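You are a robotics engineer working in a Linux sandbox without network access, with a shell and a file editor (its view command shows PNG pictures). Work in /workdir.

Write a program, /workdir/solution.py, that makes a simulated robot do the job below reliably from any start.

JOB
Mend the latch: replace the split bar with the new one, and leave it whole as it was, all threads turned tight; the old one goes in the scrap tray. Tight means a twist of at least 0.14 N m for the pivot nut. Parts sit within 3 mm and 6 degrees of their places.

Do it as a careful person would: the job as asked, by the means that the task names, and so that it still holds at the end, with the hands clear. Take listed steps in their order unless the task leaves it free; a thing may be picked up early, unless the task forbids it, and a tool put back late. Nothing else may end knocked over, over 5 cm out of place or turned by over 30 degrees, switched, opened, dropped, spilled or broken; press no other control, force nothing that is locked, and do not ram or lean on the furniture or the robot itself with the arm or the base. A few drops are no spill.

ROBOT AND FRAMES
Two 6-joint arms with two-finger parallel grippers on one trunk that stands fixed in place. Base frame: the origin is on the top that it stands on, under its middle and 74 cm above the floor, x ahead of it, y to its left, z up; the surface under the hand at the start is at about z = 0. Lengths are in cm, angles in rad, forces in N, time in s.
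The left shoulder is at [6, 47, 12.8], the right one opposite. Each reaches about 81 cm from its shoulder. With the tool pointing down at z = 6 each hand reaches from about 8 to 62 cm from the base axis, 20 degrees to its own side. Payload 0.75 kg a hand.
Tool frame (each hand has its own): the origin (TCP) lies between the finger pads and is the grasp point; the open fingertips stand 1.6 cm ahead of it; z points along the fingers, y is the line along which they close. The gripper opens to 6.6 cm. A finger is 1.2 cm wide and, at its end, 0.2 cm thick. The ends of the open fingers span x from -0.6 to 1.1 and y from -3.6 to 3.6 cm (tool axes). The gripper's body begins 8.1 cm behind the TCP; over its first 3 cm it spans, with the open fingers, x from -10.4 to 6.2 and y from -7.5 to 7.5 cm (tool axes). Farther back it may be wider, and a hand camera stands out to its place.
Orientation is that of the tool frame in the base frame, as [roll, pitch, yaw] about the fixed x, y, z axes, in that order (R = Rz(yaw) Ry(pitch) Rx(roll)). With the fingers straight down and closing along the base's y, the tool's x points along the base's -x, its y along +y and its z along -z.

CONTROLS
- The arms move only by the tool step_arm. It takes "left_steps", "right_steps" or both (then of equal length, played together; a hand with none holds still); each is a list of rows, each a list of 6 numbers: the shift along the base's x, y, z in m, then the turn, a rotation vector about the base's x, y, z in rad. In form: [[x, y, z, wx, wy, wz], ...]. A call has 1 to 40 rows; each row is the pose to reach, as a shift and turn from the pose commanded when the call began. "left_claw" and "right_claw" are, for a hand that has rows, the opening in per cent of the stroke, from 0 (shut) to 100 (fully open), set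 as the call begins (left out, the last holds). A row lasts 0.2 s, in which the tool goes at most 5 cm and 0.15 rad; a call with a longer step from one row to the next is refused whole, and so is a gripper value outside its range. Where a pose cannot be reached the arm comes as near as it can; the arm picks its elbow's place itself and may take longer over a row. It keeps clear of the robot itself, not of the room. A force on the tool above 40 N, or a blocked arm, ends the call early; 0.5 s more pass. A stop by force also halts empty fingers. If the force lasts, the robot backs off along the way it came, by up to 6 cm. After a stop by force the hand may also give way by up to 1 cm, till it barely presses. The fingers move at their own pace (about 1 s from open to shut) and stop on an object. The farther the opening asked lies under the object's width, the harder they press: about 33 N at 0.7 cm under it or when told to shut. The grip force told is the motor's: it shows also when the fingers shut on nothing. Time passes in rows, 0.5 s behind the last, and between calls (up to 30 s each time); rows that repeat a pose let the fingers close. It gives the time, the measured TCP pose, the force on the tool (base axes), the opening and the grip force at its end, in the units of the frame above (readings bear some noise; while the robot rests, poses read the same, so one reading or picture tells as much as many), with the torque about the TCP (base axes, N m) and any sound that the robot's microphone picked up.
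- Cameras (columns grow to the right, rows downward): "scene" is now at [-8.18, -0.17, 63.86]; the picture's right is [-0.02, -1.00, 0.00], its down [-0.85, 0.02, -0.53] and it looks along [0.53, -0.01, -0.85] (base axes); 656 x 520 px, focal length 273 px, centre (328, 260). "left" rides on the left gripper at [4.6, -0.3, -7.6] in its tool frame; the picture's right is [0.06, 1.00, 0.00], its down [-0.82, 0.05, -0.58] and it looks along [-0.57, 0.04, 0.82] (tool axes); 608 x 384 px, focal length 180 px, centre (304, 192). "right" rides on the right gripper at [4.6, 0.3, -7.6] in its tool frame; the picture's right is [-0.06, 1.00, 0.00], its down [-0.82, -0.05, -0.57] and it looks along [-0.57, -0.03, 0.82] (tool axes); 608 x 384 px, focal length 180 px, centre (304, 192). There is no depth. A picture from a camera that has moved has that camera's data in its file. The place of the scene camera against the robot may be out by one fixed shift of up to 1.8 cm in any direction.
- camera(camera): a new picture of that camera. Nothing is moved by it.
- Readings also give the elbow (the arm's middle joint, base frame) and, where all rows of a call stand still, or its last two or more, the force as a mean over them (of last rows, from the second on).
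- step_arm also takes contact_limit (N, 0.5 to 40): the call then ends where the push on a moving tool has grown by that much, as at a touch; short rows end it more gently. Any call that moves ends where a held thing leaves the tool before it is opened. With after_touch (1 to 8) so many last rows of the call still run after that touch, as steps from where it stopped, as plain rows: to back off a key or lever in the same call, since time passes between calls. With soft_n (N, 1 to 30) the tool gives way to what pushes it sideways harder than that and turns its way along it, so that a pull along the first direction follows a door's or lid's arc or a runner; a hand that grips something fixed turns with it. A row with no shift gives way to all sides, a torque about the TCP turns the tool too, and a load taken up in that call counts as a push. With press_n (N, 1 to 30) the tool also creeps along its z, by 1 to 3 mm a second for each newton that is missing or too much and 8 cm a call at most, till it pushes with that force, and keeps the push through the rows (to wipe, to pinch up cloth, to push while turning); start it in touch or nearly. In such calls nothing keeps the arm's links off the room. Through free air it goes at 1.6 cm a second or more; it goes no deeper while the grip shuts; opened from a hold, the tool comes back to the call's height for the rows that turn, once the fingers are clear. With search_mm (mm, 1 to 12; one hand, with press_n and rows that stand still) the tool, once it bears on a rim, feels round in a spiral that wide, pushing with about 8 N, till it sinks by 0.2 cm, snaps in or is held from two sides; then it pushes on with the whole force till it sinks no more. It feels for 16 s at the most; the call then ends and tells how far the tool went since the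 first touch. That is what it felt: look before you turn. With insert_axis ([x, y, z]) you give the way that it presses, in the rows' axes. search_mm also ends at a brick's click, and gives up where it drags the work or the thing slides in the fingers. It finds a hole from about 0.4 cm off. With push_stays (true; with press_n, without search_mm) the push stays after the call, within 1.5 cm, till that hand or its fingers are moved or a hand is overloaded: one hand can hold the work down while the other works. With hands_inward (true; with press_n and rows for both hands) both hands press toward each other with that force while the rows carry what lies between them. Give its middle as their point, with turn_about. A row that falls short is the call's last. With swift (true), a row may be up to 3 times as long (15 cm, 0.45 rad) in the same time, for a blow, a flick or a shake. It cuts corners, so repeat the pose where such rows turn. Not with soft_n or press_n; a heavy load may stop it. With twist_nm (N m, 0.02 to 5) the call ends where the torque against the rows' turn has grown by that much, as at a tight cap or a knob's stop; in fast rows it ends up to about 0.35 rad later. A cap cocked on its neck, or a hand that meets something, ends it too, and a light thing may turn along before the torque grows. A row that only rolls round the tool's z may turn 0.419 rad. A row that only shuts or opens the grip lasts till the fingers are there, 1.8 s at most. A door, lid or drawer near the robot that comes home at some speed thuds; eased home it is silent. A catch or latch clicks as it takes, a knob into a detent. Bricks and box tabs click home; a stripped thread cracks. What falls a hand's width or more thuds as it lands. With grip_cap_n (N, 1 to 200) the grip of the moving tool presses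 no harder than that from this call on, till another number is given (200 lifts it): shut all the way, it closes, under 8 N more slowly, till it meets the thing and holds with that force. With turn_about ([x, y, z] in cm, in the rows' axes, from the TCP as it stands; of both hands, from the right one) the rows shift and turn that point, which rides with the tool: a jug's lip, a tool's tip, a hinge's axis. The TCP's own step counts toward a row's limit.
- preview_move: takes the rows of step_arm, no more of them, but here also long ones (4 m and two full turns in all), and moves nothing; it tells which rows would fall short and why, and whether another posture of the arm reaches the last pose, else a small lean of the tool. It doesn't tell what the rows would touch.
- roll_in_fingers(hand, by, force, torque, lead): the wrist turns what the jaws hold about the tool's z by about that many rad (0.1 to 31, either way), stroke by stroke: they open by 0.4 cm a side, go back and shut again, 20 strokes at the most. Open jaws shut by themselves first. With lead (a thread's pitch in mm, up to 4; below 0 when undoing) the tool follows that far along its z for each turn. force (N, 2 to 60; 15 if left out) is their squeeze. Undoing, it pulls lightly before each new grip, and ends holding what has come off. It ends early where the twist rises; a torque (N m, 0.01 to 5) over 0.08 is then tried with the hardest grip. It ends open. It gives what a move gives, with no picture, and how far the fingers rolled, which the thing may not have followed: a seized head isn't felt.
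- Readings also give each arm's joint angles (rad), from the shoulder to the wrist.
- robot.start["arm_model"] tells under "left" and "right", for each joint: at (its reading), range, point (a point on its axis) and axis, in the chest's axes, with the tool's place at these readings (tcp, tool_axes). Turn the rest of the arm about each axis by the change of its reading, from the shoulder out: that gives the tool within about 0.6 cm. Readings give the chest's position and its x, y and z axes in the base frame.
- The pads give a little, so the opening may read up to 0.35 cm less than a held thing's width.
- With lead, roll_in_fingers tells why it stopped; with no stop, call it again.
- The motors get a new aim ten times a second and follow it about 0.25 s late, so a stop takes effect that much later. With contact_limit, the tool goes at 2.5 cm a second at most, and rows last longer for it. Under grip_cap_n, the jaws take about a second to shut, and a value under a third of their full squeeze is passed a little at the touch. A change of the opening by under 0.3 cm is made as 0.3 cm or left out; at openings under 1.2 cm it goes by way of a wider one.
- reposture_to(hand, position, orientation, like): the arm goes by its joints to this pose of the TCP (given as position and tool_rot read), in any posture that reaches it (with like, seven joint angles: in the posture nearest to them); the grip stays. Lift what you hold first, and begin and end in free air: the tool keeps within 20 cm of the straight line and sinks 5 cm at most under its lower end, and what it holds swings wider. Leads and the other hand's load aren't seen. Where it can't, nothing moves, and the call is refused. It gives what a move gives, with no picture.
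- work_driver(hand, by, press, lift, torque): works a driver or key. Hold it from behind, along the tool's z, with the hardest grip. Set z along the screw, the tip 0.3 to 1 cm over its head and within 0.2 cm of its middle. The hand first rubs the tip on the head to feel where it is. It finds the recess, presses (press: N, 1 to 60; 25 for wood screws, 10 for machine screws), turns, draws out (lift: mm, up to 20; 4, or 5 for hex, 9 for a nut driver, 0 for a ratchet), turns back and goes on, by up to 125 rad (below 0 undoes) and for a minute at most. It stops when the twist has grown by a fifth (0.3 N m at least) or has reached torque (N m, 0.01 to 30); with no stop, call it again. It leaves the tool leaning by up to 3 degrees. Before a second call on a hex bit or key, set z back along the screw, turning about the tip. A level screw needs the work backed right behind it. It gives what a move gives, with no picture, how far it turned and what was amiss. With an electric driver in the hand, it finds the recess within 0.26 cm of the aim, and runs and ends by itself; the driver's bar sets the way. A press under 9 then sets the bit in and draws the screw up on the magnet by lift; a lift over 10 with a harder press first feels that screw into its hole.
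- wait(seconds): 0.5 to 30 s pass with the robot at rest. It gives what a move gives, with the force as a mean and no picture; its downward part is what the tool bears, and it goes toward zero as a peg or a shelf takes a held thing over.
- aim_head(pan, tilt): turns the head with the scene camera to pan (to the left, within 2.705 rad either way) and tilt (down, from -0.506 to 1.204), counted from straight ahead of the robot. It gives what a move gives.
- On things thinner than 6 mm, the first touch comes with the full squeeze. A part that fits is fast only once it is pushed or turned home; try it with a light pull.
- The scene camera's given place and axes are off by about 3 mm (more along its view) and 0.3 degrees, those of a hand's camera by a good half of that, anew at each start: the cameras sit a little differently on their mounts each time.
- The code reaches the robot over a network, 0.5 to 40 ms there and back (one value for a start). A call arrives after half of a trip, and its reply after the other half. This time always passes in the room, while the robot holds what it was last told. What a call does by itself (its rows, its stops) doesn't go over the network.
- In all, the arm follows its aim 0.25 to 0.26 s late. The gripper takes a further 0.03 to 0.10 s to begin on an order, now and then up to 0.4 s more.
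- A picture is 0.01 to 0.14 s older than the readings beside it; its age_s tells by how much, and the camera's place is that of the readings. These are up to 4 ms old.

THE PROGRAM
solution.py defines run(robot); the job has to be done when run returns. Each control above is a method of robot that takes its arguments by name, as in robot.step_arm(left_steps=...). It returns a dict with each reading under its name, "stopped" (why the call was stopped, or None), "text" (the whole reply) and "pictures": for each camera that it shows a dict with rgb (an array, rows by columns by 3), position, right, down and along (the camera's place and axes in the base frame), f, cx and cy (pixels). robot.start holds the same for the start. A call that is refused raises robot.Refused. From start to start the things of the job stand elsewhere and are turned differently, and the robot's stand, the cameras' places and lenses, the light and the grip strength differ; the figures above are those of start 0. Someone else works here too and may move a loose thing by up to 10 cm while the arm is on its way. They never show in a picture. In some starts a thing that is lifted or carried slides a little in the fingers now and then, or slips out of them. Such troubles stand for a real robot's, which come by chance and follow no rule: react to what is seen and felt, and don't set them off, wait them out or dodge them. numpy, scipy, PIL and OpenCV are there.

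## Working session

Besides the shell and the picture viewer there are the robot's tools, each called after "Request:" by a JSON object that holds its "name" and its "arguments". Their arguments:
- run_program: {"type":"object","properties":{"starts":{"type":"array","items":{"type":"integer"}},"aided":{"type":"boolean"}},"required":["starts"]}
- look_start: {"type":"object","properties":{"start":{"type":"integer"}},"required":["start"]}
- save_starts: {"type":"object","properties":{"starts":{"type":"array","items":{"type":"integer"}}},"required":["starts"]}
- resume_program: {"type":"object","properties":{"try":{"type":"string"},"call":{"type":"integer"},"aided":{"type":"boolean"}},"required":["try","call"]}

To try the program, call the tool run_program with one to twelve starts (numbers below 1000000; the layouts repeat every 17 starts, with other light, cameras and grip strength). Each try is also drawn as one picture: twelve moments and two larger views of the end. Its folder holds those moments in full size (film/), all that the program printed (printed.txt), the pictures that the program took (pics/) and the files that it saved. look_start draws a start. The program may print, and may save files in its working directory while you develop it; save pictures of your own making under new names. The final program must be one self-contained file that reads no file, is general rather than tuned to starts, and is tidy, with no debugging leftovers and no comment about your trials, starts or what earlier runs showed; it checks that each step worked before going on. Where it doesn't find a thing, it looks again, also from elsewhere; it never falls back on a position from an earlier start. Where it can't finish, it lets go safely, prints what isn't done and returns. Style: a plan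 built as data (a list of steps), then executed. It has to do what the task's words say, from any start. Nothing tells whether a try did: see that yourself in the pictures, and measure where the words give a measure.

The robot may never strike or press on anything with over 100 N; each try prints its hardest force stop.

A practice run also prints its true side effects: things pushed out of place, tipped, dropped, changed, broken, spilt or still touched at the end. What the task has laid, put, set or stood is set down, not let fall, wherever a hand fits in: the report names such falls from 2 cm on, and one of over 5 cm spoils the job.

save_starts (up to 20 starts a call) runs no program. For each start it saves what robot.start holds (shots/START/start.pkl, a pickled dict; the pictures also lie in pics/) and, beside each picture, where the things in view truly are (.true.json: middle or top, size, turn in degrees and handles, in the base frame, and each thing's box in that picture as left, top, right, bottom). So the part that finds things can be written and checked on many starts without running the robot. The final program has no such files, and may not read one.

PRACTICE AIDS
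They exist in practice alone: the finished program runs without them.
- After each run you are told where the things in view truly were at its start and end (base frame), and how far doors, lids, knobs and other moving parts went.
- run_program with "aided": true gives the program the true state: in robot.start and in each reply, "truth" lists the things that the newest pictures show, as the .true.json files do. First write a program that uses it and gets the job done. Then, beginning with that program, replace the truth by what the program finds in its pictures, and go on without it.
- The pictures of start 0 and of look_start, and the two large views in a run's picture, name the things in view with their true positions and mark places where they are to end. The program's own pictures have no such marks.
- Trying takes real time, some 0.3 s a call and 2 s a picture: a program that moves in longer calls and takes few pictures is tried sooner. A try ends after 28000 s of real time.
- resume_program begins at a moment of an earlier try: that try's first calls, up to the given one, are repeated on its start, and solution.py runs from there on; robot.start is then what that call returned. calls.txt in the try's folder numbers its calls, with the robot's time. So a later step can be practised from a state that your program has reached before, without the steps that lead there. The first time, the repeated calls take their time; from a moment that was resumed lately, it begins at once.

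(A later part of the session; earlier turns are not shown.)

```bash
cd /workdir && cat src/c_vision.py
```

```text
# ---------------------------------------------------------------- vision

class Picture:
    """A picture and its camera, whose axes are right, down and along."""

    def __init__(self, data, camera=None):
        self.rgb = data["rgb"].astype(np.float32) + 6
        self.size = np.array(self.rgb.shape[1::-1])
        self.f = data["f"]
        self.middle = np.array([data["cx"], data["cy"]]) - 0.5
        axes = np.column_stack([data["right"], data["down"], data["along"]])
        self.camera = camera if camera is not None else pose(
            data["position"], Rotation.from_matrix(axes).as_matrix())
        self.smooth = cv2.GaussianBlur(self.rgb, (0, 0), 0.8)
        self.cache = {}

    def project(self, points):
        local = (points - self.camera[:3, 3]) @ self.camera[:3, :3]
        depth = np.maximum(local[..., 2:], 0.5)
        return self.middle + self.f * local[..., :2] / depth, depth[..., 0]

    def rays(self, pixels):
        local = np.column_stack([(pixels - self.middle) / self.f, np.ones(len(pixels))])
        return local @ self.camera[:3, :3].T

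    def inside(self, pixels, margin=4):
        return np.all((pixels > margin) & (pixels < self.size - 1 - margin), axis=-1)

    def slopes(self, blur):
        """Colour gradients and a dark-line response, about one for a unit step."""
        if blur not in self.cache:
            colours = cv2.GaussianBlur(tones(self.smooth), (0, 0), blur)
            gain = 2.5 * np.hypot(blur, 1.2)
            slopes = [cv2.Sobel(colours, cv2.CV_32F, *order, ksize=3) * (gain / 8)
                      for order in ((1, 0), (0, 1))]
            line = cv2.Laplacian(colours[..., 0], cv2.CV_32F) * (gain ** 3 / 6)
            self.cache[blur] = np.dstack(slopes + [line])
        return self.cache[blur]


def tones(rgb):
    red, green, blue = np.moveaxis(np.log(rgb), -1, 0)
    return np.stack([(red + green + blue) / 3, red - green, green - blue], -1)


def sample(image, pixels):
    grid = pixels.astype(np.float32)
    return cv2.remap(image, grid[..., 0], grid[..., 1], cv2.INTER_LINEAR,
                     borderMode=cv2.BORDER_REPLICATE)


def cast(picture, pixels, things):
    """Depth and expected colour at these pixels; things are (model, pose) pairs."""
    rays = picture.rays(pixels)
    depths = np.full(len(rays), np.inf)
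    colours = np.zeros((len(rays), 3))
    for model, place in things:
        origin = apply(inverse(place), picture.camera[:3, 3])
        local = rays @ place[:3, :3]
        units = local / np.linalg.norm(local, axis=1, keepdims=True)
        for solid in model.solids:
            offset = solid.centre - origin
            near = np.flatnonzero(offset @ offset - (units @ offset) ** 2 < solid.radius ** 2)
            if not len(near):
                continue
            rate = local[near] @ solid.planes[:, :3].T
            rate[np.abs(rate) < 1e-9] = 1e-9
            reach = -(solid.planes[:, :3] @ origin + solid.planes[:, 3]) / rate
            entries = np.where(rate < 0, reach, -np.inf)
            entry, leave = entries.max(1), np.where(rate > 0, reach, np.inf).min(1)
            hit = (entry < leave) & (entry > 0) & (entry < depths[near])
            upward = solid.planes[entries.argmax(1)[hit], :3] @ place[2, :3]
            depths[near[hit]] = entry[hit]
            colours[near[hit]] = solid.colour + np.outer(1 - np.maximum(upward, 0), SIDE_SHADE)
    return depths, colours


class Outline:
    """The visible edge points of a thing, each with the colour step expected across it."""

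    def __init__(self, picture, model, place, others):
        eye = apply(inverse(place), picture.camera[:3, 3])
        edges = np.concatenate([solid.edges for solid in model.solids])
        facing = np.einsum("nkj,nj->nk", edges[:, 2:], eye - edges[:, 0]) > 0
        sharp = np.einsum("nj,nj->n", edges[:, 2], edges[:, 3]) < 0.5
        keep = (facing[:, 0] != facing[:, 1]) | (facing.all(1) & sharp)
        local = np.concatenate([edges[keep, :2], model.seams])
        seam = np.arange(len(local)) >= keep.sum()
        points = apply(place, local[:, 0])
        pixels, depth = picture.project(points)
        along = picture.project(apply(place, local.sum(1)))[0] - pixels
        length = np.linalg.norm(along, axis=1) + 1e-9
        normal = along[:, ::-1] * (1, -1) / length[:, None]
        offsets = np.array([-5.0, -1.5, 1.5, 5.0])
        probes = pixels + offsets[:, None, None] * normal
        own, colours = cast(picture, probes.reshape(-1, 2), [(model, place)])
        rest, backdrop = cast(picture, probes.reshape(-1, 2), others)
        colours = np.where((own < rest)[:, None], colours, backdrop).reshape(4, -1, 3)
        slack = 0.15 + np.abs(offsets)[:, None] * 3 * depth / picture.f
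        hidden = (np.any(rest.reshape(4, -1) < depth - slack, axis=0)
                  | (cast(picture, pixels, [(model, place)])[0] < depth - 0.1))
        step = (colours[2] - colours[1]) * CHANNEL_WEIGHT
        contrast = np.linalg.norm(step, axis=1)
        keep = (picture.inside(pixels) & (depth > 1) & ~hidden
                & np.where(seam, contrast < 0.6, contrast > 0.25))
        self.local, self.points, self.normal = local[keep, 0], points[keep], normal[keep]
        self.seam = seam[keep]
        self.weight = np.minimum(length[keep] / 5, 1)
        self.direction = step[keep] * CHANNEL_WEIGHT / np.maximum(contrast[keep, None], 0.25)
        self.direction[self.seam] = (1, 0, 0)
        self.contrast = np.where(seam, 0.3, np.clip(0.5 * contrast, 0.2, 0.35))[keep]

    def scores(self, picture, points, blur):
        """How well the picture bears out each of many placings of the points."""
        pixels = picture.project(points)[0]
        index = np.clip(np.rint(pixels), 0, picture.size - 1).astype(int)
        wanted = np.column_stack([self.direction * self.normal[:, :1],
                                  self.direction * self.normal[:, 1:], np.zeros(len(self.seam))])
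        wanted[self.seam] = (0, 0, 0, 0, 0, 0, 1)
        found = np.einsum("hnk,nk->hn", picture.slopes(blur)[index[..., 1], index[..., 0]],
                          (wanted / self.contrast[:, None]).astype(np.float32))
        found = np.tanh(np.maximum(found, -0.3)) * picture.inside(pixels, 0)
        return found @ self.weight / self.weight.sum()

    def measure(self, picture, pixels, reach):
        """The distance from each pixel to its edge along the normal, and that edge's strength."""
        offsets = np.arange(-reach - 2.5, reach + 2.6, 0.5)
        tangent = self.normal[:, ::-1] * (1, -1)
        line = pixels[:, None] + offsets[:, None] * self.normal[:, None]
        profile = sum(sample(picture.smooth, line + k * tangent[:, None]) for k in (-1.5, 0, 1.5))
        red, green, blue = np.moveaxis(profile / profile.mean(1, keepdims=True), -1, 0)
        profile = np.einsum("knm,nk->nm", np.array([(red + green + blue) / 3, red - green,
                                                    green - blue]), self.direction)
        response = np.where(self.seam[:, None],
                            (profile[:, :-8] + profile[:, 8:] - 2 * profile[:, 4:-4]),
                            (profile[:, 6:-2] - profile[:, 2:-6]) * 1.7) / self.contrast[:, None]
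        before, middle, after = response[:, :-2], response[:, 1:-1], response[:, 2:]
        offsets = offsets[5:-5]
        merit = np.tanh(middle / 1.5) * np.exp(-0.5 * (offsets / reach) ** 2)
        merit[(middle < before) | (middle < after)] = 0
        rows, best = np.arange(len(pixels)), merit.argmax(1)
        before, middle, after = before[rows, best], middle[rows, best], after[rows, best]
        nudge = 0.25 * (after - before) / np.maximum(2 * middle - before - after, 1e-6)
        strength = np.where(merit[rows, best] > 0, np.clip((middle - 0.25) / 0.5, 0, 1), 0)
        return offsets[best] + np.clip(nudge, -0.5, 0.5), strength


class Fit:
    """A thing's pose in a picture. Support is the share of its outline that was found."""

    def __init__(self, place, support=0.0, extent=0.0, spread=None):
        self.pose, self.support, self.extent, self.spread = place, support, extent, spread


def fit(picture, model, guess, pivot, spread, others=(), carried=(), search=True):
    """Lay a model over a picture.

    The guess may be off by `spread`: shifts along and turns about the axes of
    the pose `pivot`. `others` stay where they are; `carried` move with the model.
    """
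    spread = np.asarray(spread, float)

    def motion(change):
        return pivot @ pose(change[:3], rotation(change[3:])) @ inverse(pivot)

    def trace(change):
        move = motion(change)
        return Outline(picture, model, move @ guess,
                       list(others) + [(thing, move @ place) for thing, place in carried])

    def placings(outline, changes):
        points = apply(inverse(pivot) @ guess, outline.local)
        moved = points @ rotation(changes[:, 3:]).transpose(0, 2, 1) + changes[:, None, :3]
        return apply(pivot, moved)

    def refine(change, reaches):
        for reach in reaches:
            outline = trace(change)
            if outline.weight.sum() < 4:
                return Fit(guess), -1.0
            nudged = change + np.vstack([np.zeros(6), np.eye(6) * 1e-4])
            pixels = picture.project(placings(outline, nudged))[0]
            slope = np.einsum("knj,nj->nk", pixels[1:] - pixels[0], outline.normal) / 1e-4
            distance, strength = outline.measure(picture, pixels[0], reach)
            step = np.zeros(6)
            for scale in (reach, reach / 2, reach / 3, reach / 4):
                miss = distance - slope @ step
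                weight = outline.weight * strength / (1 + (miss / scale) ** 2) ** 2 / 1.5
                certainty = slope.T @ (slope * weight[:, None]) + np.diag(spread ** -2)
                step = np.linalg.solve(certainty, slope.T @ (weight * distance) - change / spread ** 2)
            change = change + step
        found = outline.weight @ (strength * np.exp(-(miss / 1.5) ** 4))
        result = Fit(motion(change) @ guess, found / outline.weight.sum(), found,
                     np.sqrt(np.diag(np.linalg.inv(certainty))))
        result.change = change; result.debug = (outline, pixels[0], distance, strength, miss)
        return result, result.support - 0.004 * np.sum((change / spread) ** 2)

    starts = [np.zeros(6)]
    outline = trace(starts[0])
    if search and outline.weight.sum() >= 4:
        random = np.random.default_rng(0)
        changes = random.normal(size=(1500, 6)) * spread
        for blur, width in ((5, 0.4), (3.5, 0.2), (2, 0.1), (1, 0)):
            scores = (outline.scores(picture, placings(outline, changes), blur)
                      - 0.004 * np.sum((changes / spread) ** 2, axis=1))
            best = changes[np.argsort(-scores)[:25]]
            changes = np.vstack([best, np.repeat(best, 30, axis=0)
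                                 + random.normal(size=(750, 6)) * spread * width])
        starts.append(best[0])
    return max((refine(start, (6, 4, 3, 2.5)) for start in starts), key=lambda pair: pair[1])[0]



CELL = 0.45
BENCH = np.stack(np.meshgrid(np.arange(-4, 62, CELL), np.arange(-62, 48, CELL), indexing="ij"), -1)


def candidates(picture, model, resting, others, carried, count):
    """The best matches of a thing's drawing with the bench seen from above, as (x, y, yaw).

    `resting` is the thing's pose when it lies centred on the origin.
    """
    def plane(points):
        return picture.project(np.dstack([points, np.full(points.shape[:2], 2.0)]))

    def total(image, kernel):
        return cv2.filter2D(image, -1, kernel, borderType=cv2.BORDER_CONSTANT)

    pixels, depth = plane(BENCH)
    seen = picture.inside(pixels) & (depth > 1)
    if seen.sum() < 500:
        return
    colours = tones(sample(picture.smooth, pixels))
    colours -= cast(picture, pixels.reshape(-1, 2), others)[1].reshape(colours.shape)
    colours = (colours - np.median(colours[seen], axis=0)) * seen[..., None] * CHANNEL_WEIGHT
    layers = np.moveaxis(colours, -1, 0).astype(np.float32)
    energy = np.sum(layers ** 2, axis=0)

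    half = np.abs(apply(resting, model.corners)).max(0)[:2]
    reach = int(norm(half + 2) / CELL)
    offsets = np.moveaxis(np.mgrid[-reach:reach + 1, -reach:reach + 1], 0, -1) * CELL
    middle = np.average(BENCH[seen], axis=0, weights=depth[seen] ** -2)
    middle = middle if norm(middle - (28, 0)) > 25 else np.array([28.0, 0.0])
    yaws = np.linspace(0, 2 * np.pi, 4 * int(np.clip(1.3 * half.max(), 3, 15)), endpoint=False)
    scores = []
    for yaw in yaws:
        window = (np.abs(offsets @ flat(0, 0, 0, yaw)[:2, :2]) < half + 2).all(-1)
        place = flat(*middle, 0, yaw) @ resting
        things = [(model, place)] + [(thing, place @ seat) for thing, seat in carried]
        drawing = np.zeros(window.shape + (3,))
        drawing[window] = cast(picture, plane(middle + offsets)[0][window], things)[1]
        drawing = cv2.GaussianBlur(drawing * CHANNEL_WEIGHT, (0, 0), 1)
        drawing = (drawing - drawing[window].mean(0)) * window[..., None]
        mean = window / window.sum()
        spread = total(energy, mean) - sum(total(layer, mean) ** 2 for layer in layers)
        match = sum(total(layer, drawing[..., k] / window.sum()) for k, layer in enumerate(layers))
        scores.append(2 * match / (spread + np.sum(drawing ** 2) / window.sum()))
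    best, choice = np.max(scores, axis=0), np.argmax(scores, axis=0)
    for _ in range(count):
        cell = np.unravel_index(best.argmax(), best.shape)
        if best[cell] < 0.1:
            return
        yield (*BENCH[cell], yaws[choice[cell]], best[cell])
        best[np.linalg.norm(BENCH - BENCH[cell], axis=-1) < max(half.max() / 2, 2.5)] = 0
```

```bash
cd /workdir && cat src/d_arms.py src/e_bench.py
```

```text
# ---------------------------------------------------------------- arms

JOINTS = [0, 1, 3, 4, 5, 6]
PLAY = np.array([0.0045, 0.011, 0.007, 0.0015, 0.002, 0.0045])  # lag of each joint under friction
SAG = -0.021  # the tool's pitch lags its command by this much under gravity
STROKE = 6.6
WRIST_LENGTH = 20.0
FULL_REACH = 58.5
ROLL_LIMIT = 2.85


class Mishap(Exception):
    """Something went otherwise than planned."""


def downward(x, y, z, yaw):
    """A tool pose with the fingers down; at yaw 0 the hand's camera is on the -x side."""
    return flat(x, y, z, yaw) @ pose(rotation=np.diag([-1.0, 1.0, -1.0]))


def difference(goal, start):
    return np.concatenate([goal[:3, 3] - start[:3, 3], rotvec(goal @ inverse(start))])


def displaced(frame, change):
    return pose(frame[:3, 3] + change[:3], rotation(change[3:]) @ frame[:3, :3])


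class Hand:
    """One arm. Poses given to it are true ones: `error` leads from the read pose to the true."""

    def __init__(self, robot, name):
        self.robot, self.name = robot, name
        self.side = 1 if name == "left" else -1
        self.model = robot.start["arm_model"][name]
        self.chest = pose(robot.start["chest position"], np.transpose(robot.start["chest axes"]))
        self.shoulder = apply(self.chest, self.model["point"][1])
        self.note(robot.start)
        self.mount = inverse(self.read) @ Picture(robot.start["pictures"][name]).camera
        self.error = np.zeros(6)
        self.sighted = False
        self.slack = np.zeros(6)
        self.held = self.hold = None

    def note(self, reply):
        self.read = pose(reply[self.name + "_position"],
                         Rotation.from_euler("xyz", reply[self.name + "_tool_rot"]).as_matrix())
        self.angles = np.array(reply[self.name + "_joint angles"])[JOINTS]
        self.width = reply[self.name + "_width"]
        self.force = np.array(reply[self.name + "_wrist_force"])
        self.torque = np.array(reply[self.name + "_ft_torque"])

    @property
    def tool(self):
        return displaced(self.read, self.error)

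    def picture(self):
        picture = Picture(self.robot.camera(camera=self.name)["pictures"][self.name])
        self.read = picture.camera @ inverse(self.mount)
        picture.camera = self.tool @ self.mount
        return picture

    def fingers(self):
        return [(model, self.tool @ pose((0, side * self.width / 2, 0)))
                for side, model in FINGERS.items()]

    def kinematics(self, angles):
        """The tool's pose and the Jacobian at these joint angles."""
        frame, axes, points = self.chest, [], []
        for joint, angle in zip(JOINTS, angles):
            axis, point = np.array(self.model["axis"][joint]), self.model["point"][joint]
            axes.append(frame[:3, :3] @ axis)
            points.append(apply(frame, point))
            frame = frame @ turned(np.eye(4), axis * (angle - self.model["at"][joint]), point)
        tool = frame @ pose(self.model["tcp"], np.transpose(self.model["tool_axes"]))
        return tool, np.hstack([np.cross(axes, tool[:3, 3] - points), axes]).T

    def bearing(self, point):
        return np.arctan2(*(point - self.shoulder)[1::-1])

    def roll(self, tool):
        """How far the wrist is turned from its middle at this pose, seen from above."""
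        return wrap(heading(tool) - np.pi - self.bearing(tool[:3, 3]))

    def strain(self, tool):
        """Zero for an easy pose, over one for a pose out of reach."""
        stretch = norm(apply(displaced(tool, -self.error), (0, 0, -WRIST_LENGTH)) - self.shoulder)
        return max(0, 1 + (stretch - FULL_REACH) / 8, 1 + (abs(self.roll(tool)) - ROLL_LIMIT) / 0.2)

    def path(self, start, goal, pivot=(0, 0, 0), stride=2.5, swing=0.12):
        """Poses that take a point of the tool straight to its goal, within the wrist's range."""
        spin = (self.roll(goal) - self.roll(start)
                + self.bearing(goal[:3, 3]) - self.bearing(start[:3, 3]))
        lean = rotvec(inverse(flat(0, 0, 0, spin)) @ goal @ inverse(start))
        origin = apply(start, pivot)
        shift = apply(goal, pivot) - origin
        angle = abs(spin) + norm(lean)
        count = int(max((norm(shift) + angle * norm(pivot)) / stride, angle / swing)) + 1
        return [shifted(turned(turned(start, lean * part, origin), UP * spin * part, origin),
                        shift * part) for part in np.arange(1, count + 1) / count]

    @staticmethod
    def aim(tool, jacobian, slack):
        """The command under which the arm rests at this pose."""
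        return displaced(tool, jacobian @ (slack * PLAY) + (0, 0, 0, *SAG * jacobian[3:, 4]))

    def command(self, rows, opening=None, **options):
        """Play rows of shifts and turns; tell whether they were stopped, and what was heard."""
        options[self.name + "_steps"] = (np.array(rows) / (100, 100, 100, 1, 1, 1)).tolist()
        if opening is not None:
            options[self.name + "_claw"] = float(np.clip(100 * opening / STROKE, 0, 100))
        reply, before = self.robot.step_arm(**options), self.angles
        self.note(reply)
        self.slack = np.where(np.abs(self.angles - before) > 0.3 * PLAY,
                              np.sign(self.angles - before), self.slack)
        self.heard = " ".join(line for line in reply["text"].splitlines() if "heard" in line)
        if self.held and self.width < 1.2:
            raise Mishap(f"the {self.held} slipped out of the {self.name} hand")
        return reply["stopped"]

    def follow(self, path, opening=None, **options):
        """Go through these poses, leading each joint by its play; tell why it stopped, if so."""
        while path:
            angles, slack = self.angles, self.slack
            model, jacobian = self.kinematics(angles)
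            offset, aim = difference(self.read, model), self.aim(self.read, jacobian, slack)
            rows = []
            while path and len(rows) < 38 and not (rows and norm(rows[-1][3:]) > 2.8):
                goal, before = displaced(path.pop(0), -self.error), angles
                for _ in range(2):
                    change = np.linalg.solve(jacobian, difference(goal, displaced(model, offset)))
                    angles = angles + np.clip(change, -0.3, 0.3)
                    model, jacobian = self.kinematics(angles)
                slack = np.where(np.abs(angles - before) > 0.15 * PLAY, np.sign(angles - before), slack)
                rows.append(difference(self.aim(goal, jacobian, slack), aim))
            rows = self.eased(rows)
            stopped = self.command(rows + rows[-1:], opening, **options)
            self.slack = np.zeros(6) if stopped else np.clip(slack + (angles - self.angles) / PLAY, -1, 1)
            if stopped:
                return stopped
        return None

    @staticmethod
    def eased(rows):
        """The rows with any step that is too long for one row cut down to size."""
        result, last = [], np.eye(4)
        for row in rows:
            step = difference(displaced(np.eye(4), row), last)
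            last = displaced(last, step / max(1, norm(step[:3]) / 4.8, norm(step[3:]) / 0.148))
            result.append(difference(last, np.eye(4)))
        return result

    def move(self, goal, opening=None, stride=2.5, **options):
        return self.follow(self.path(self.tool, goal, stride=stride), opening, **options)

    def settle(self, goal, tolerance=0.15):
        """Close in on a pose nearby; tell how far off the tool stays."""
        for attempt in range(6):
            miss = difference(goal, self.tool)
            off = max(norm(miss[:3] * (1, 1, 0.6)), 8 * norm(miss[3:]))
            if off < tolerance or attempt == 5:
                return off
            if self.move(goal):
                raise Mishap(f"the {self.name} hand met something")

    def approach(self, goal):
        """Come down to a pose nearby, each time from the same side, so that friction repeats."""
        jacobian = self.kinematics(self.angles)[1]
        descent = np.linalg.solve(jacobian, (0, 0, -1, 0, 0, 0))
        sense = np.where(descent > 0, 1, -1)
        run_up = jacobian @ (-sense * np.maximum(1.2 * np.abs(descent), 4 * PLAY))
        for _ in range(5):
            change = difference(goal, self.tool) + jacobian @ ((sense - self.slack) * PLAY)
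            self.command(self.eased([change + run_up * part
                                     for part in (1, 1, 1, 0.7, 0.4, 0.2, 0.05, 0, 0)]))
            self.slack = sense
            miss = difference(goal, self.tool)
            if max(norm(miss[:3] * (1, 1, 0.6)), 15 * norm(miss[3:])) < 0.14:
                return

    def shove(self, direction, reach):
        """Push sideways and let off again with the wrist alone, which has the least friction."""
        wrist = self.kinematics(self.angles)[1][:, 3:5]
        row = wrist @ np.linalg.solve(wrist[:2], direction / norm(direction)) * reach
        self.command([row * part for part in (0.2, 0.4, 0.6, 0.8, 1, 1, 0.5, 0.1)])

    def jaws(self, opening, **options):
        self.command(np.zeros((1, 6)), opening, **options)

    def spin(self, angle, pace=0.4, **options):
        """Turn the last joint alone, anticlockwise from above; tell why it stopped, if so."""
        axis = -self.aim(self.read, self.kinematics(self.angles)[1], self.slack)[:3, 2]
        calls = int(abs(angle) / pace / 39) + 1
        count = int(abs(angle) / calls / pace) + 1
        rows = [[0, 0, 0, *(axis * angle / calls * (k + 1) / count)] for k in range(count)]
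        for _ in range(calls):
            stopped = self.command(rows, **options)
            if stopped:
                return stopped
        return None

# ---------------------------------------------------------------- the bench and what lies on it

SEATS = {"old bar": flat(0, 0, 2.2), "new bar": flat(0, 0, 2.2),
         "staple": flat(0.62, -16, 2.2), "nut": flat(0, 0, 3.68)}
WIDTHS = {"old bar": 2.8, "new bar": 2.8, "staple": 2.4, "nut": 3.0}
BOARD_TOP = 2.2
TRAVEL_HEIGHT = 11.0


def middle(name):
    """The pose of the middle of a thing's underside, in its own frame."""
    corners = MODELS[name].corners
    return flat(*(corners.min(0) + corners.max(0))[:2] / 2)


def spreads(shift, rise, lean, yaw):
    return (shift, shift, rise, lean * DEG, lean * DEG, yaw * DEG)


class Bench:
    """Where things are believed to be, and the looking that keeps the belief true."""

    def __init__(self, robot):
        self.robot = robot
        self.hands = [Hand(robot, "left"), Hand(robot, "right")]
        self.places = {}
        self.fitted = {"old bar", "staple", "nut"}
        self.scene_error = np.eye(4)

    def place(self, name):
        for hand in self.hands:
            if hand.held == name:
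                return hand.tool @ hand.hold
        return self.places[name]

    def on_board(self, place):
        """A pose in the board's frame."""
        return inverse(self.places["board"]) @ place

    def things(self, *but):
        return [(MODELS[name], self.place(name)) for name in self.places if name not in but]

    def park(self, hand):
        goal = downward(24, 36 * hand.side, 25, 0)
        if norm(difference(goal, hand.tool)[:3]) > 4:
            above = shifted(hand.tool, UP * np.clip(25 - hand.tool[2, 3], 0, 8))
            if hand.follow(hand.path(hand.tool, above) + hand.path(above, goal, stride=4)):
                raise Mishap(f"the {hand.name} hand met something on its way back")

    def travel(self, hand, goal, opening=None):
        """Take the empty hand up, across and down to a pose, with the other one out of the way."""
        for other in self.hands:
            if other is not hand:
                self.park(other)
        corners = [hand.tool] + [shifted(frame, UP * max(0, TRAVEL_HEIGHT - frame[2, 3]))
                                 for frame in (hand.tool, goal)] + [goal]
        path = [frame for a, b in zip(corners, corners[1:]) for frame in hand.path(a, b, stride=3.5)]
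        if hand.follow(path, opening):
            raise Mishap(f"the {hand.name} hand met something on its way")

    def sight_board(self, hand, picture):
        """Learn from the board where the hand truly is; tell whether the board was seen."""
        board = self.places["board"]
        spread = spreads(0.35, 0.3, 1.2, 1.2) if hand.sighted else spreads(1.0, 0.8, 3, 3)
        with_hand = hand.fingers() + ([(MODELS[hand.held], self.place(hand.held))] if hand.held else [])
        found = fit(picture, MODELS["board"], board, pose(hand.tool[:3, 3]), spread,
                    with_hand, self.things("board", hand.held))
        if found.support < 0.7 or found.extent < 50:
            return False
        hand.error = difference(board @ inverse(found.pose) @ hand.tool, hand.read)
        hand.sighted = True
        picture.camera = hand.tool @ hand.mount
        return True

    def sight_held(self, hand, picture):
        """Learn how the held part lies in the fingers; tell whether it was seen."""
        found = fit(picture, MODELS[hand.held], self.place(hand.held), hand.tool,
                    (0.35, 0.15, 0.25, 1 * DEG, (1.5 if hand.held == "nut" else 4) * DEG, 1 * DEG),
                    hand.fingers() + self.things(hand.held))
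        if found.support < 0.55:
            return False
        hand.hold = inverse(hand.tool) @ found.pose
        return True

    def sight_part(self, hand, picture, name, spread):
        """Learn where a part lies that the hand is over; tell whether it was seen."""
        guess = self.places[name]
        pivot = guess @ middle(name)
        found = fit(picture, MODELS[name], guess, pivot, spread, hand.fingers() + self.things(name))
        if found.support < 0.55:
            return False
        self.places[name] = found.pose
        return True

    def best_match(self, picture, name, hand=None):
        """The likeliest pose of a thing anywhere in a picture."""
        model, resting = MODELS[name], inverse(middle(name))
        others = self.things(name) + (hand.fingers() if hand else [])
        riders = [(MODELS[part], SEATS[part]) for part in sorted(self.fitted) if name == "board"]
        best = Fit(None)
        for x, y, yaw, _ in candidates(picture, model, resting, others, riders, 2):
            for turn in (0, np.pi):
                pivot = flat(x, y, 0, yaw + turn)
                guess = pivot @ resting
                found = fit(picture, model, guess, pivot,
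                            spreads(1, 1 if name == "board" else 0.2, 0.4, 2), others,
                            [(part, guess @ seat) for part, seat in riders])
                best = max(best, found, key=lambda one: one.support)
        return best

    def overview(self):
        picture = Picture(self.robot.camera(camera="scene")["pictures"]["scene"])
        picture.camera = self.scene_error @ picture.camera
        return picture

    def survey(self):
        for hand in self.hands:
            self.park(hand)
        self.robot.aim_head(pan=0.0, tilt=1.0)
        picture = self.overview()
        seen = self.best_match(picture, "board").pose
        board = flat(*seen[:2, 3], 0, heading(seen))
        self.scene_error = pose(-UP * seen[2, 3])
        picture.camera = self.scene_error @ picture.camera
        self.places = {"board": board, **{name: board @ SEATS[name] for name in sorted(self.fitted)}}
        for name in ("tray", "new bar"):
            self.places[name] = self.best_match(picture, name).pose
```

```bash
cd /workdir && cat src/f_routes.py src/g_skills.py
```

```text
# ---------------------------------------------------------------- grips and routes

CARRY_HEIGHT = {"old bar": 7.0, "new bar": 7.0, "staple": 5.6, "nut": 5.4}
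GAPE = 1.5  # how much wider than a part the fingers open


def grips(name, on_latch):
    """Tool poses in a part's frame by which it can be held, the better ones first."""
    if name == "nut":
        return [downward(0, 0, 2.3, turn * np.pi / 4) for turn in range(8)]
    if name == "staple":
        return [downward(0, 0, 3.25, yaw) for yaw in (0, np.pi)]
    if on_latch:
        return [downward(0, -along, 1.85, -np.pi / 2) for along in (4, 5.5, 7)]
    return [downward(0, -along, 1.85, yaw) for along in (13, 16, 8, 19, 5, 22)
            for yaw in (-np.pi / 2, np.pi / 2)]


def raised(place, height):
    return shifted(place, UP * max(0, height - place[2, 3]))


def clearance(points, things):
    """About how far the points stay from the things."""
    least = np.inf
    for model, place in things:
        local = apply(inverse(place), points)
        for solid in model.solids:
            least = min(least, (local @ solid.planes[:, :3].T + solid.planes[:, 3]).max(1).min())
    return least


def footprint(name, place):
    """Points all over a part's underside."""
    low, high = MODELS[name].corners.min(0), MODELS[name].corners.max(0)
    return apply(place, [(x, y, 0.6) for x in np.linspace(low[0], high[0], 3)
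                         for y in np.linspace(low[1], high[1], 19)])


class Router:
    """Chooses hands, grips and ways by which the parts can be moved."""

    def __init__(self, bench):
        self.bench = bench

    def crowding(self, points):
        """How far points reach toward the robot itself, or past the latch where tall things stand."""
        local = apply(inverse(self.bench.places["board"]), points)
        depths = [np.minimum(local[:, 0] - 10, local[:, 1] + 34), local[:, 1] - 16,
                  7 - np.hypot(*points[:, :2].T)]
        depths += [16 - np.hypot(*(points - hand.shoulder)[:, :2].T) for hand in self.bench.hands]
        return max(0, np.max(depths))

    def effort(self, hand, name, place, grip):
        """How awkward it is to hold a part so at this place; infinite where it can't be done."""
        tool = place @ grip
        strain = hand.strain(raised(place, CARRY_HEIGHT[name]) @ grip)
        if strain > 1:
            return np.inf
        outside = [(x * (0.7 + 0.25 * rise), y * ((WIDTHS[name] + GAPE) / 2 + 0.3 + 0.4 * rise), 1.6 - rise)
                   for x in (-1, 0, 1) for y in (-1, 1) for rise in (0.4, 1.5, 2.5)]
        room = clearance(apply(tool, outside), self.bench.things(name))
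        trunk = np.hypot(*apply(tool, [(-10.4, 0, 0), (0, 0, 0), (6.2, 0, 0)])[:, :2].T).min()
        return (strain ** 2 + 0.03 * abs(hand.roll(tool))
                + 10 * max(0, 0.6 - room) + 0.3 * max(0, 11 - trunk))

    def best_leg(self, name, source, targets, on_latch):
        """The cost, hand, grip and target of the easiest way to move a part in one go."""
        best = (np.inf, None, None, None)
        for hand in self.bench.hands:
            for rank, grip in enumerate(grips(name, on_latch)):
                taking = self.effort(hand, name, source, grip) + 0.1 * rank * (name != "nut")
                for target in targets if taking < best[0] else ():
                    cost = (taking + self.effort(hand, name, target, grip)
                            + 0.15 * abs(hand.roll(target @ grip) - hand.roll(source @ grip))
                            + 0.01 * norm((target @ grip - source @ grip)[:3, 3]))
                    if cost < best[0]:
                        best = (cost, hand, grip, target)
        return best

    def free_spots(self, name):
        """Poses on the bench in front of the latch where a part can be laid, each with a cost."""
        others = self.bench.things(name)
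        for x, y, turn in np.ndindex(5, 11, 18):
            place = flat(14 + 3 * x, 4 * y - 20, 0, turn * np.pi / 9) @ inverse(middle(name))
            points = footprint(name, place)
            room = clearance(points, others) if self.crowding(points - (2, 0, 0)) == 0 else 0
            if room > 1.2:
                yield place, 1.5 + max(0, 3 - room)

    def first_leg(self, name, targets, to_latch):
        """Hand, grip and target for a part's next move; the target is a stopover if one is needed."""
        source, from_latch = self.bench.places[name], name in self.bench.fitted
        best = self.best_leg(name, source, targets, from_latch or to_latch)
        for spot, extra in self.free_spots(name) if best[0] > 3 else ():
            cost, *leg = self.best_leg(name, source, [spot], from_latch)
            if cost + extra < best[0]:
                cost += extra + self.best_leg(name, spot, targets, to_latch)[0]
                best = (cost, *leg) if cost < best[0] else best
        if best[0] == np.inf:
            raise Mishap(f"no hand can move the {name} from where it lies")
        return best[1:]

    def route(self, hand, goal):
        """Tool poses that carry the held part level to a pose, turning it where there is room."""
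        centre = hand.hold @ middle(hand.held)
        corners = apply(hand.hold, MODELS[hand.held].solids[0].corners)
        start, end = hand.tool, goal @ inverse(hand.hold)
        first, last = (start @ centre)[:3, 3], (end @ centre)[:3, 3]

        def cost(path):
            points = np.array([apply(tool, corners) for tool in path])
            return (sum(self.crowding(some) ** 2 + 100 * max(0, hand.strain(tool) - 1)
                        for tool, some in zip(path, points)) + 0.02 * len(path))

        ways = [[start, end]]
        for x, part in np.ndindex(4, 5):
            via = first + (last - first) * part / 4
            via[0] = 20 + 4.5 * x
            ways.append([start, shifted(start, via - first), shifted(end, via - last), end])
        return min(([tool for a, b in zip(way, way[1:]) for tool in hand.path(a, b, centre[:3, 3], 2.0)]
                    for way in ways), key=cost)

# ---------------------------------------------------------------- the work

SWING = 5.7 * DEG  # here the bar is out from under the keeper, and still short of the staple's pin
SWEEP = 2.75  # the wrist turns the nut from this far on one side to as far on the other
PITCH = 0.125
ASIDE = {"nut": flat(-4.4, 2.4, BOARD_TOP), "staple": flat(-5.4, -17, BOARD_TOP, np.pi / 2)}


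class Mender(Bench):
    """The skills that the job takes. Each can be begun again after a mishap."""

    def __init__(self, robot):
        super().__init__(robot)
        self.router = Router(self)
        self.bound = {}

    def holder(self, name):
        return next((hand for hand in self.hands if hand.held == name), None)

    def look(self, hand):
        """At the latch: learn where the hand and what it holds truly are."""
        picture = hand.picture()
        if not self.sight_board(hand, picture):
            raise Mishap("the latch board is not in sight")
        if hand.held and not self.sight_held(hand, picture):
            raise Mishap(f"the {hand.held} is not in sight")
        return picture

    def take(self, hand, name, grip):
        """Look at a part on the way down to it, and shut the fingers on it."""
        self.travel(hand, shifted(self.places[name] @ grip, UP * 6), WIDTHS[name] + GAPE)
        for height, spread in ((3.5, spreads(0.8, 0.5, 1.5, 4)), (0, spreads(0.3, 0.3, 1, 1.5))):
            picture = hand.picture()
            anchored = self.sight_board(hand, picture)
            if not (anchored if name in self.fitted else self.sight_part(hand, picture, name, spread)):
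                raise Mishap(f"the {name} is not where it was")
            goal = shifted(self.places[name] @ grip, UP * height)
            if not height and hand.move(goal, contact_limit=20):
                raise Mishap(f"the fingers met something on their way to the {name}")
            hand.settle(goal, 0.25)
        self.grasp(hand, name, grip)

    def grasp(self, hand, name, grip):
        """Shut the fingers, which centres the part between them and squares it to the pads."""
        hand.jaws(0)
        if abs(hand.width - WIDTHS[name]) > 0.35:
            raise Mishap(f"the fingers did not get hold of the {name}")
        miss = difference(inverse(hand.tool) @ self.places[name] @ grip, np.eye(4))
        hand.held, hand.hold = name, displaced(np.eye(4), miss * (1, 0, 1, 0, 1, 0)) @ inverse(grip)

    def release(self, hand, rise=0.0):
        name = hand.held
        self.places[name], hand.held = self.place(name), None
        hand.jaws(WIDTHS[name] + GAPE)
        if rise and hand.move(shifted(hand.tool, UP * rise)):
            raise Mishap(f"the fingers did not come clear of the {name}")

    def bring(self, hand, place, tolerance):
        """Close in on a pose for the held part."""
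        return hand.settle(place @ inverse(hand.hold), tolerance)

    def lift(self, hand):
        """Raise the held part straight up to its carrying height."""
        place = self.place(hand.held)
        rise = raised(place, CARRY_HEIGHT[hand.held])[2, 3] - place[2, 3]
        if rise > 0.5 and hand.move(shifted(hand.tool, UP * rise), stride=0.6):
            raise Mishap(f"the {hand.held} is caught")
        self.fitted.discard(hand.held)
        picture = hand.picture()
        self.sight_board(hand, picture)
        if not self.sight_held(hand, picture):
            raise Mishap(f"the {hand.held} is not in sight")

    def carry(self, hand, target):
        """Take the held part to above a pose."""
        if hand.follow(self.router.route(hand, raised(target, CARRY_HEIGHT[hand.held]))):
            raise Mishap(f"the {hand.held} met something on its way")

    def lower(self, hand, target, force=8):
        """Let the held part down to a pose till it bears; tell how far above that it stands."""
        hand.move(shifted(target @ inverse(hand.hold), -UP * 0.5), stride=0.5, contact_limit=force)
        return hand.tool[2, 3] - (target @ inverse(hand.hold))[2, 3]

    def lay(self, hand, target):
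        """Set the held part down, let go, and see how it lies."""
        name = hand.held
        self.bring(hand, shifted(target, UP * 3), 0.3)
        if all(self.lower(hand, shifted(target, -UP * 0.4)) > 1.2 for _ in range(2)):
            raise Mishap(f"something is in the way of the {name}")
        self.release(hand, 5)
        picture = hand.picture()
        self.sight_board(hand, picture)
        if not self.sight_part(hand, picture, name, spreads(0.5, 0.4, 1.5, 3)):
            raise Mishap(f"the {name} is not where it was laid")

    def fetch(self, name, targets, to_latch):
        """Bring a part to above one of the targets, by a stopover if need be; give hand and target."""
        for _ in range(3):
            hand = self.holder(name)
            if hand:
                target = self.bound[name]
            else:
                hand, grip, target = self.router.first_leg(name, targets, to_latch)
                self.bound[name] = target
                self.take(hand, name, grip)
            if name in self.fitted and name.endswith("bar"):
                self.swing(hand, SWING)
            self.lift(hand)
            self.carry(hand, target)
            if any(np.allclose(target, one) for one in targets):
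                return hand, target
            self.lay(hand, target)
        raise Mishap(f"the {name} could not be brought to its place")

    def swing(self, hand, angle):
        """Turn the held bar about the stud."""
        board = self.places["board"]
        for _ in range(4):
            self.look(hand)
            miss = angle - heading(self.on_board(self.place(hand.held)))
            if abs(miss) < 0.5 * DEG:
                return
            goal = turned(hand.tool, UP * miss, board[:3, 3])
            if hand.follow(hand.path(hand.tool, goal, swing=0.02)):
                break
        raise Mishap(f"the {hand.held} does not swing")

    def insert(self, hand, seat, rim, slack=0.2):
        """Work the held part down its stud or pins, whose tops stand `rim` above its seat."""
        self.look(hand)
        self.bring(hand, shifted(seat, UP * (rim + 1.2)), 0.5)
        self.look(hand)
        hand.approach(shifted(seat, UP * (rim + 0.45)) @ inverse(hand.hold))
        aim, shoves = hand.tool[2, 3], 0
        while shoves < 7 and aim > (seat @ inverse(hand.hold))[2, 3] - 1.5:
            if hand.tool[2, 3] - aim < 0.27:
                hand.command([[0, 0, -0.125, 0, 0, 0], [0, 0, -0.25, 0, 0, 0]])
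                aim -= 0.25
                continue
            self.look(hand)
            miss = (seat - self.place(hand.held))[:3, 3]
            if miss[2] > -slack and norm(miss[:2]) < 0.3:
                return
            hand.shove(miss[:2], 0.7 + 0.12 * shoves)
            shoves += 1
        raise Mishap(f"the {hand.held} does not go on")

    # The nut.

    def nut_grip(self, hand, roll, height):
        """The tool's pose on the nut, with the wrist at this turn."""
        stud = self.places["board"][:3, 3]
        return downward(*stud[:2], height + 2.3, hand.bearing(stud) + roll)

    def regrip(self, hand, roll, height):
        self.release(hand)
        hand.spin(roll - hand.roll(hand.tool))
        hand.settle(self.nut_grip(hand, roll, height), 0.25)
        grip = grips("nut", True)[0]
        self.places["nut"] = hand.tool @ inverse(grip)
        self.grasp(hand, "nut", grip)

    def comes_off(self, hand):
        """Try the held part with a light pull."""
        height = hand.tool[2, 3]
        for _ in range(3):
            hand.command(np.zeros((5, 6)), press_n=4, insert_axis=[0, 0, 1])
            if hand.tool[2, 3] - height > 0.7:
                return True
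            if hand.force[2] < -9:
                break
        return False

    def unscrew_nut(self):
        height = self.places["nut"][2, 3]
        hand = min(self.hands, key=lambda one: one.strain(self.nut_grip(one, 0, height)))
        self.take(hand, "nut", inverse(self.places["nut"]) @ self.nut_grip(hand, -SWEEP, height))
        for stroke in range(14):
            hand.spin(SWEEP - hand.roll(hand.tool))
            height += PITCH * SWEEP / np.pi
            if self.comes_off(hand):
                self.fitted.discard("nut")
                return
            self.regrip(hand, -SWEEP, min(height, 4.5))
        raise Mishap("the nut does not come off")
```

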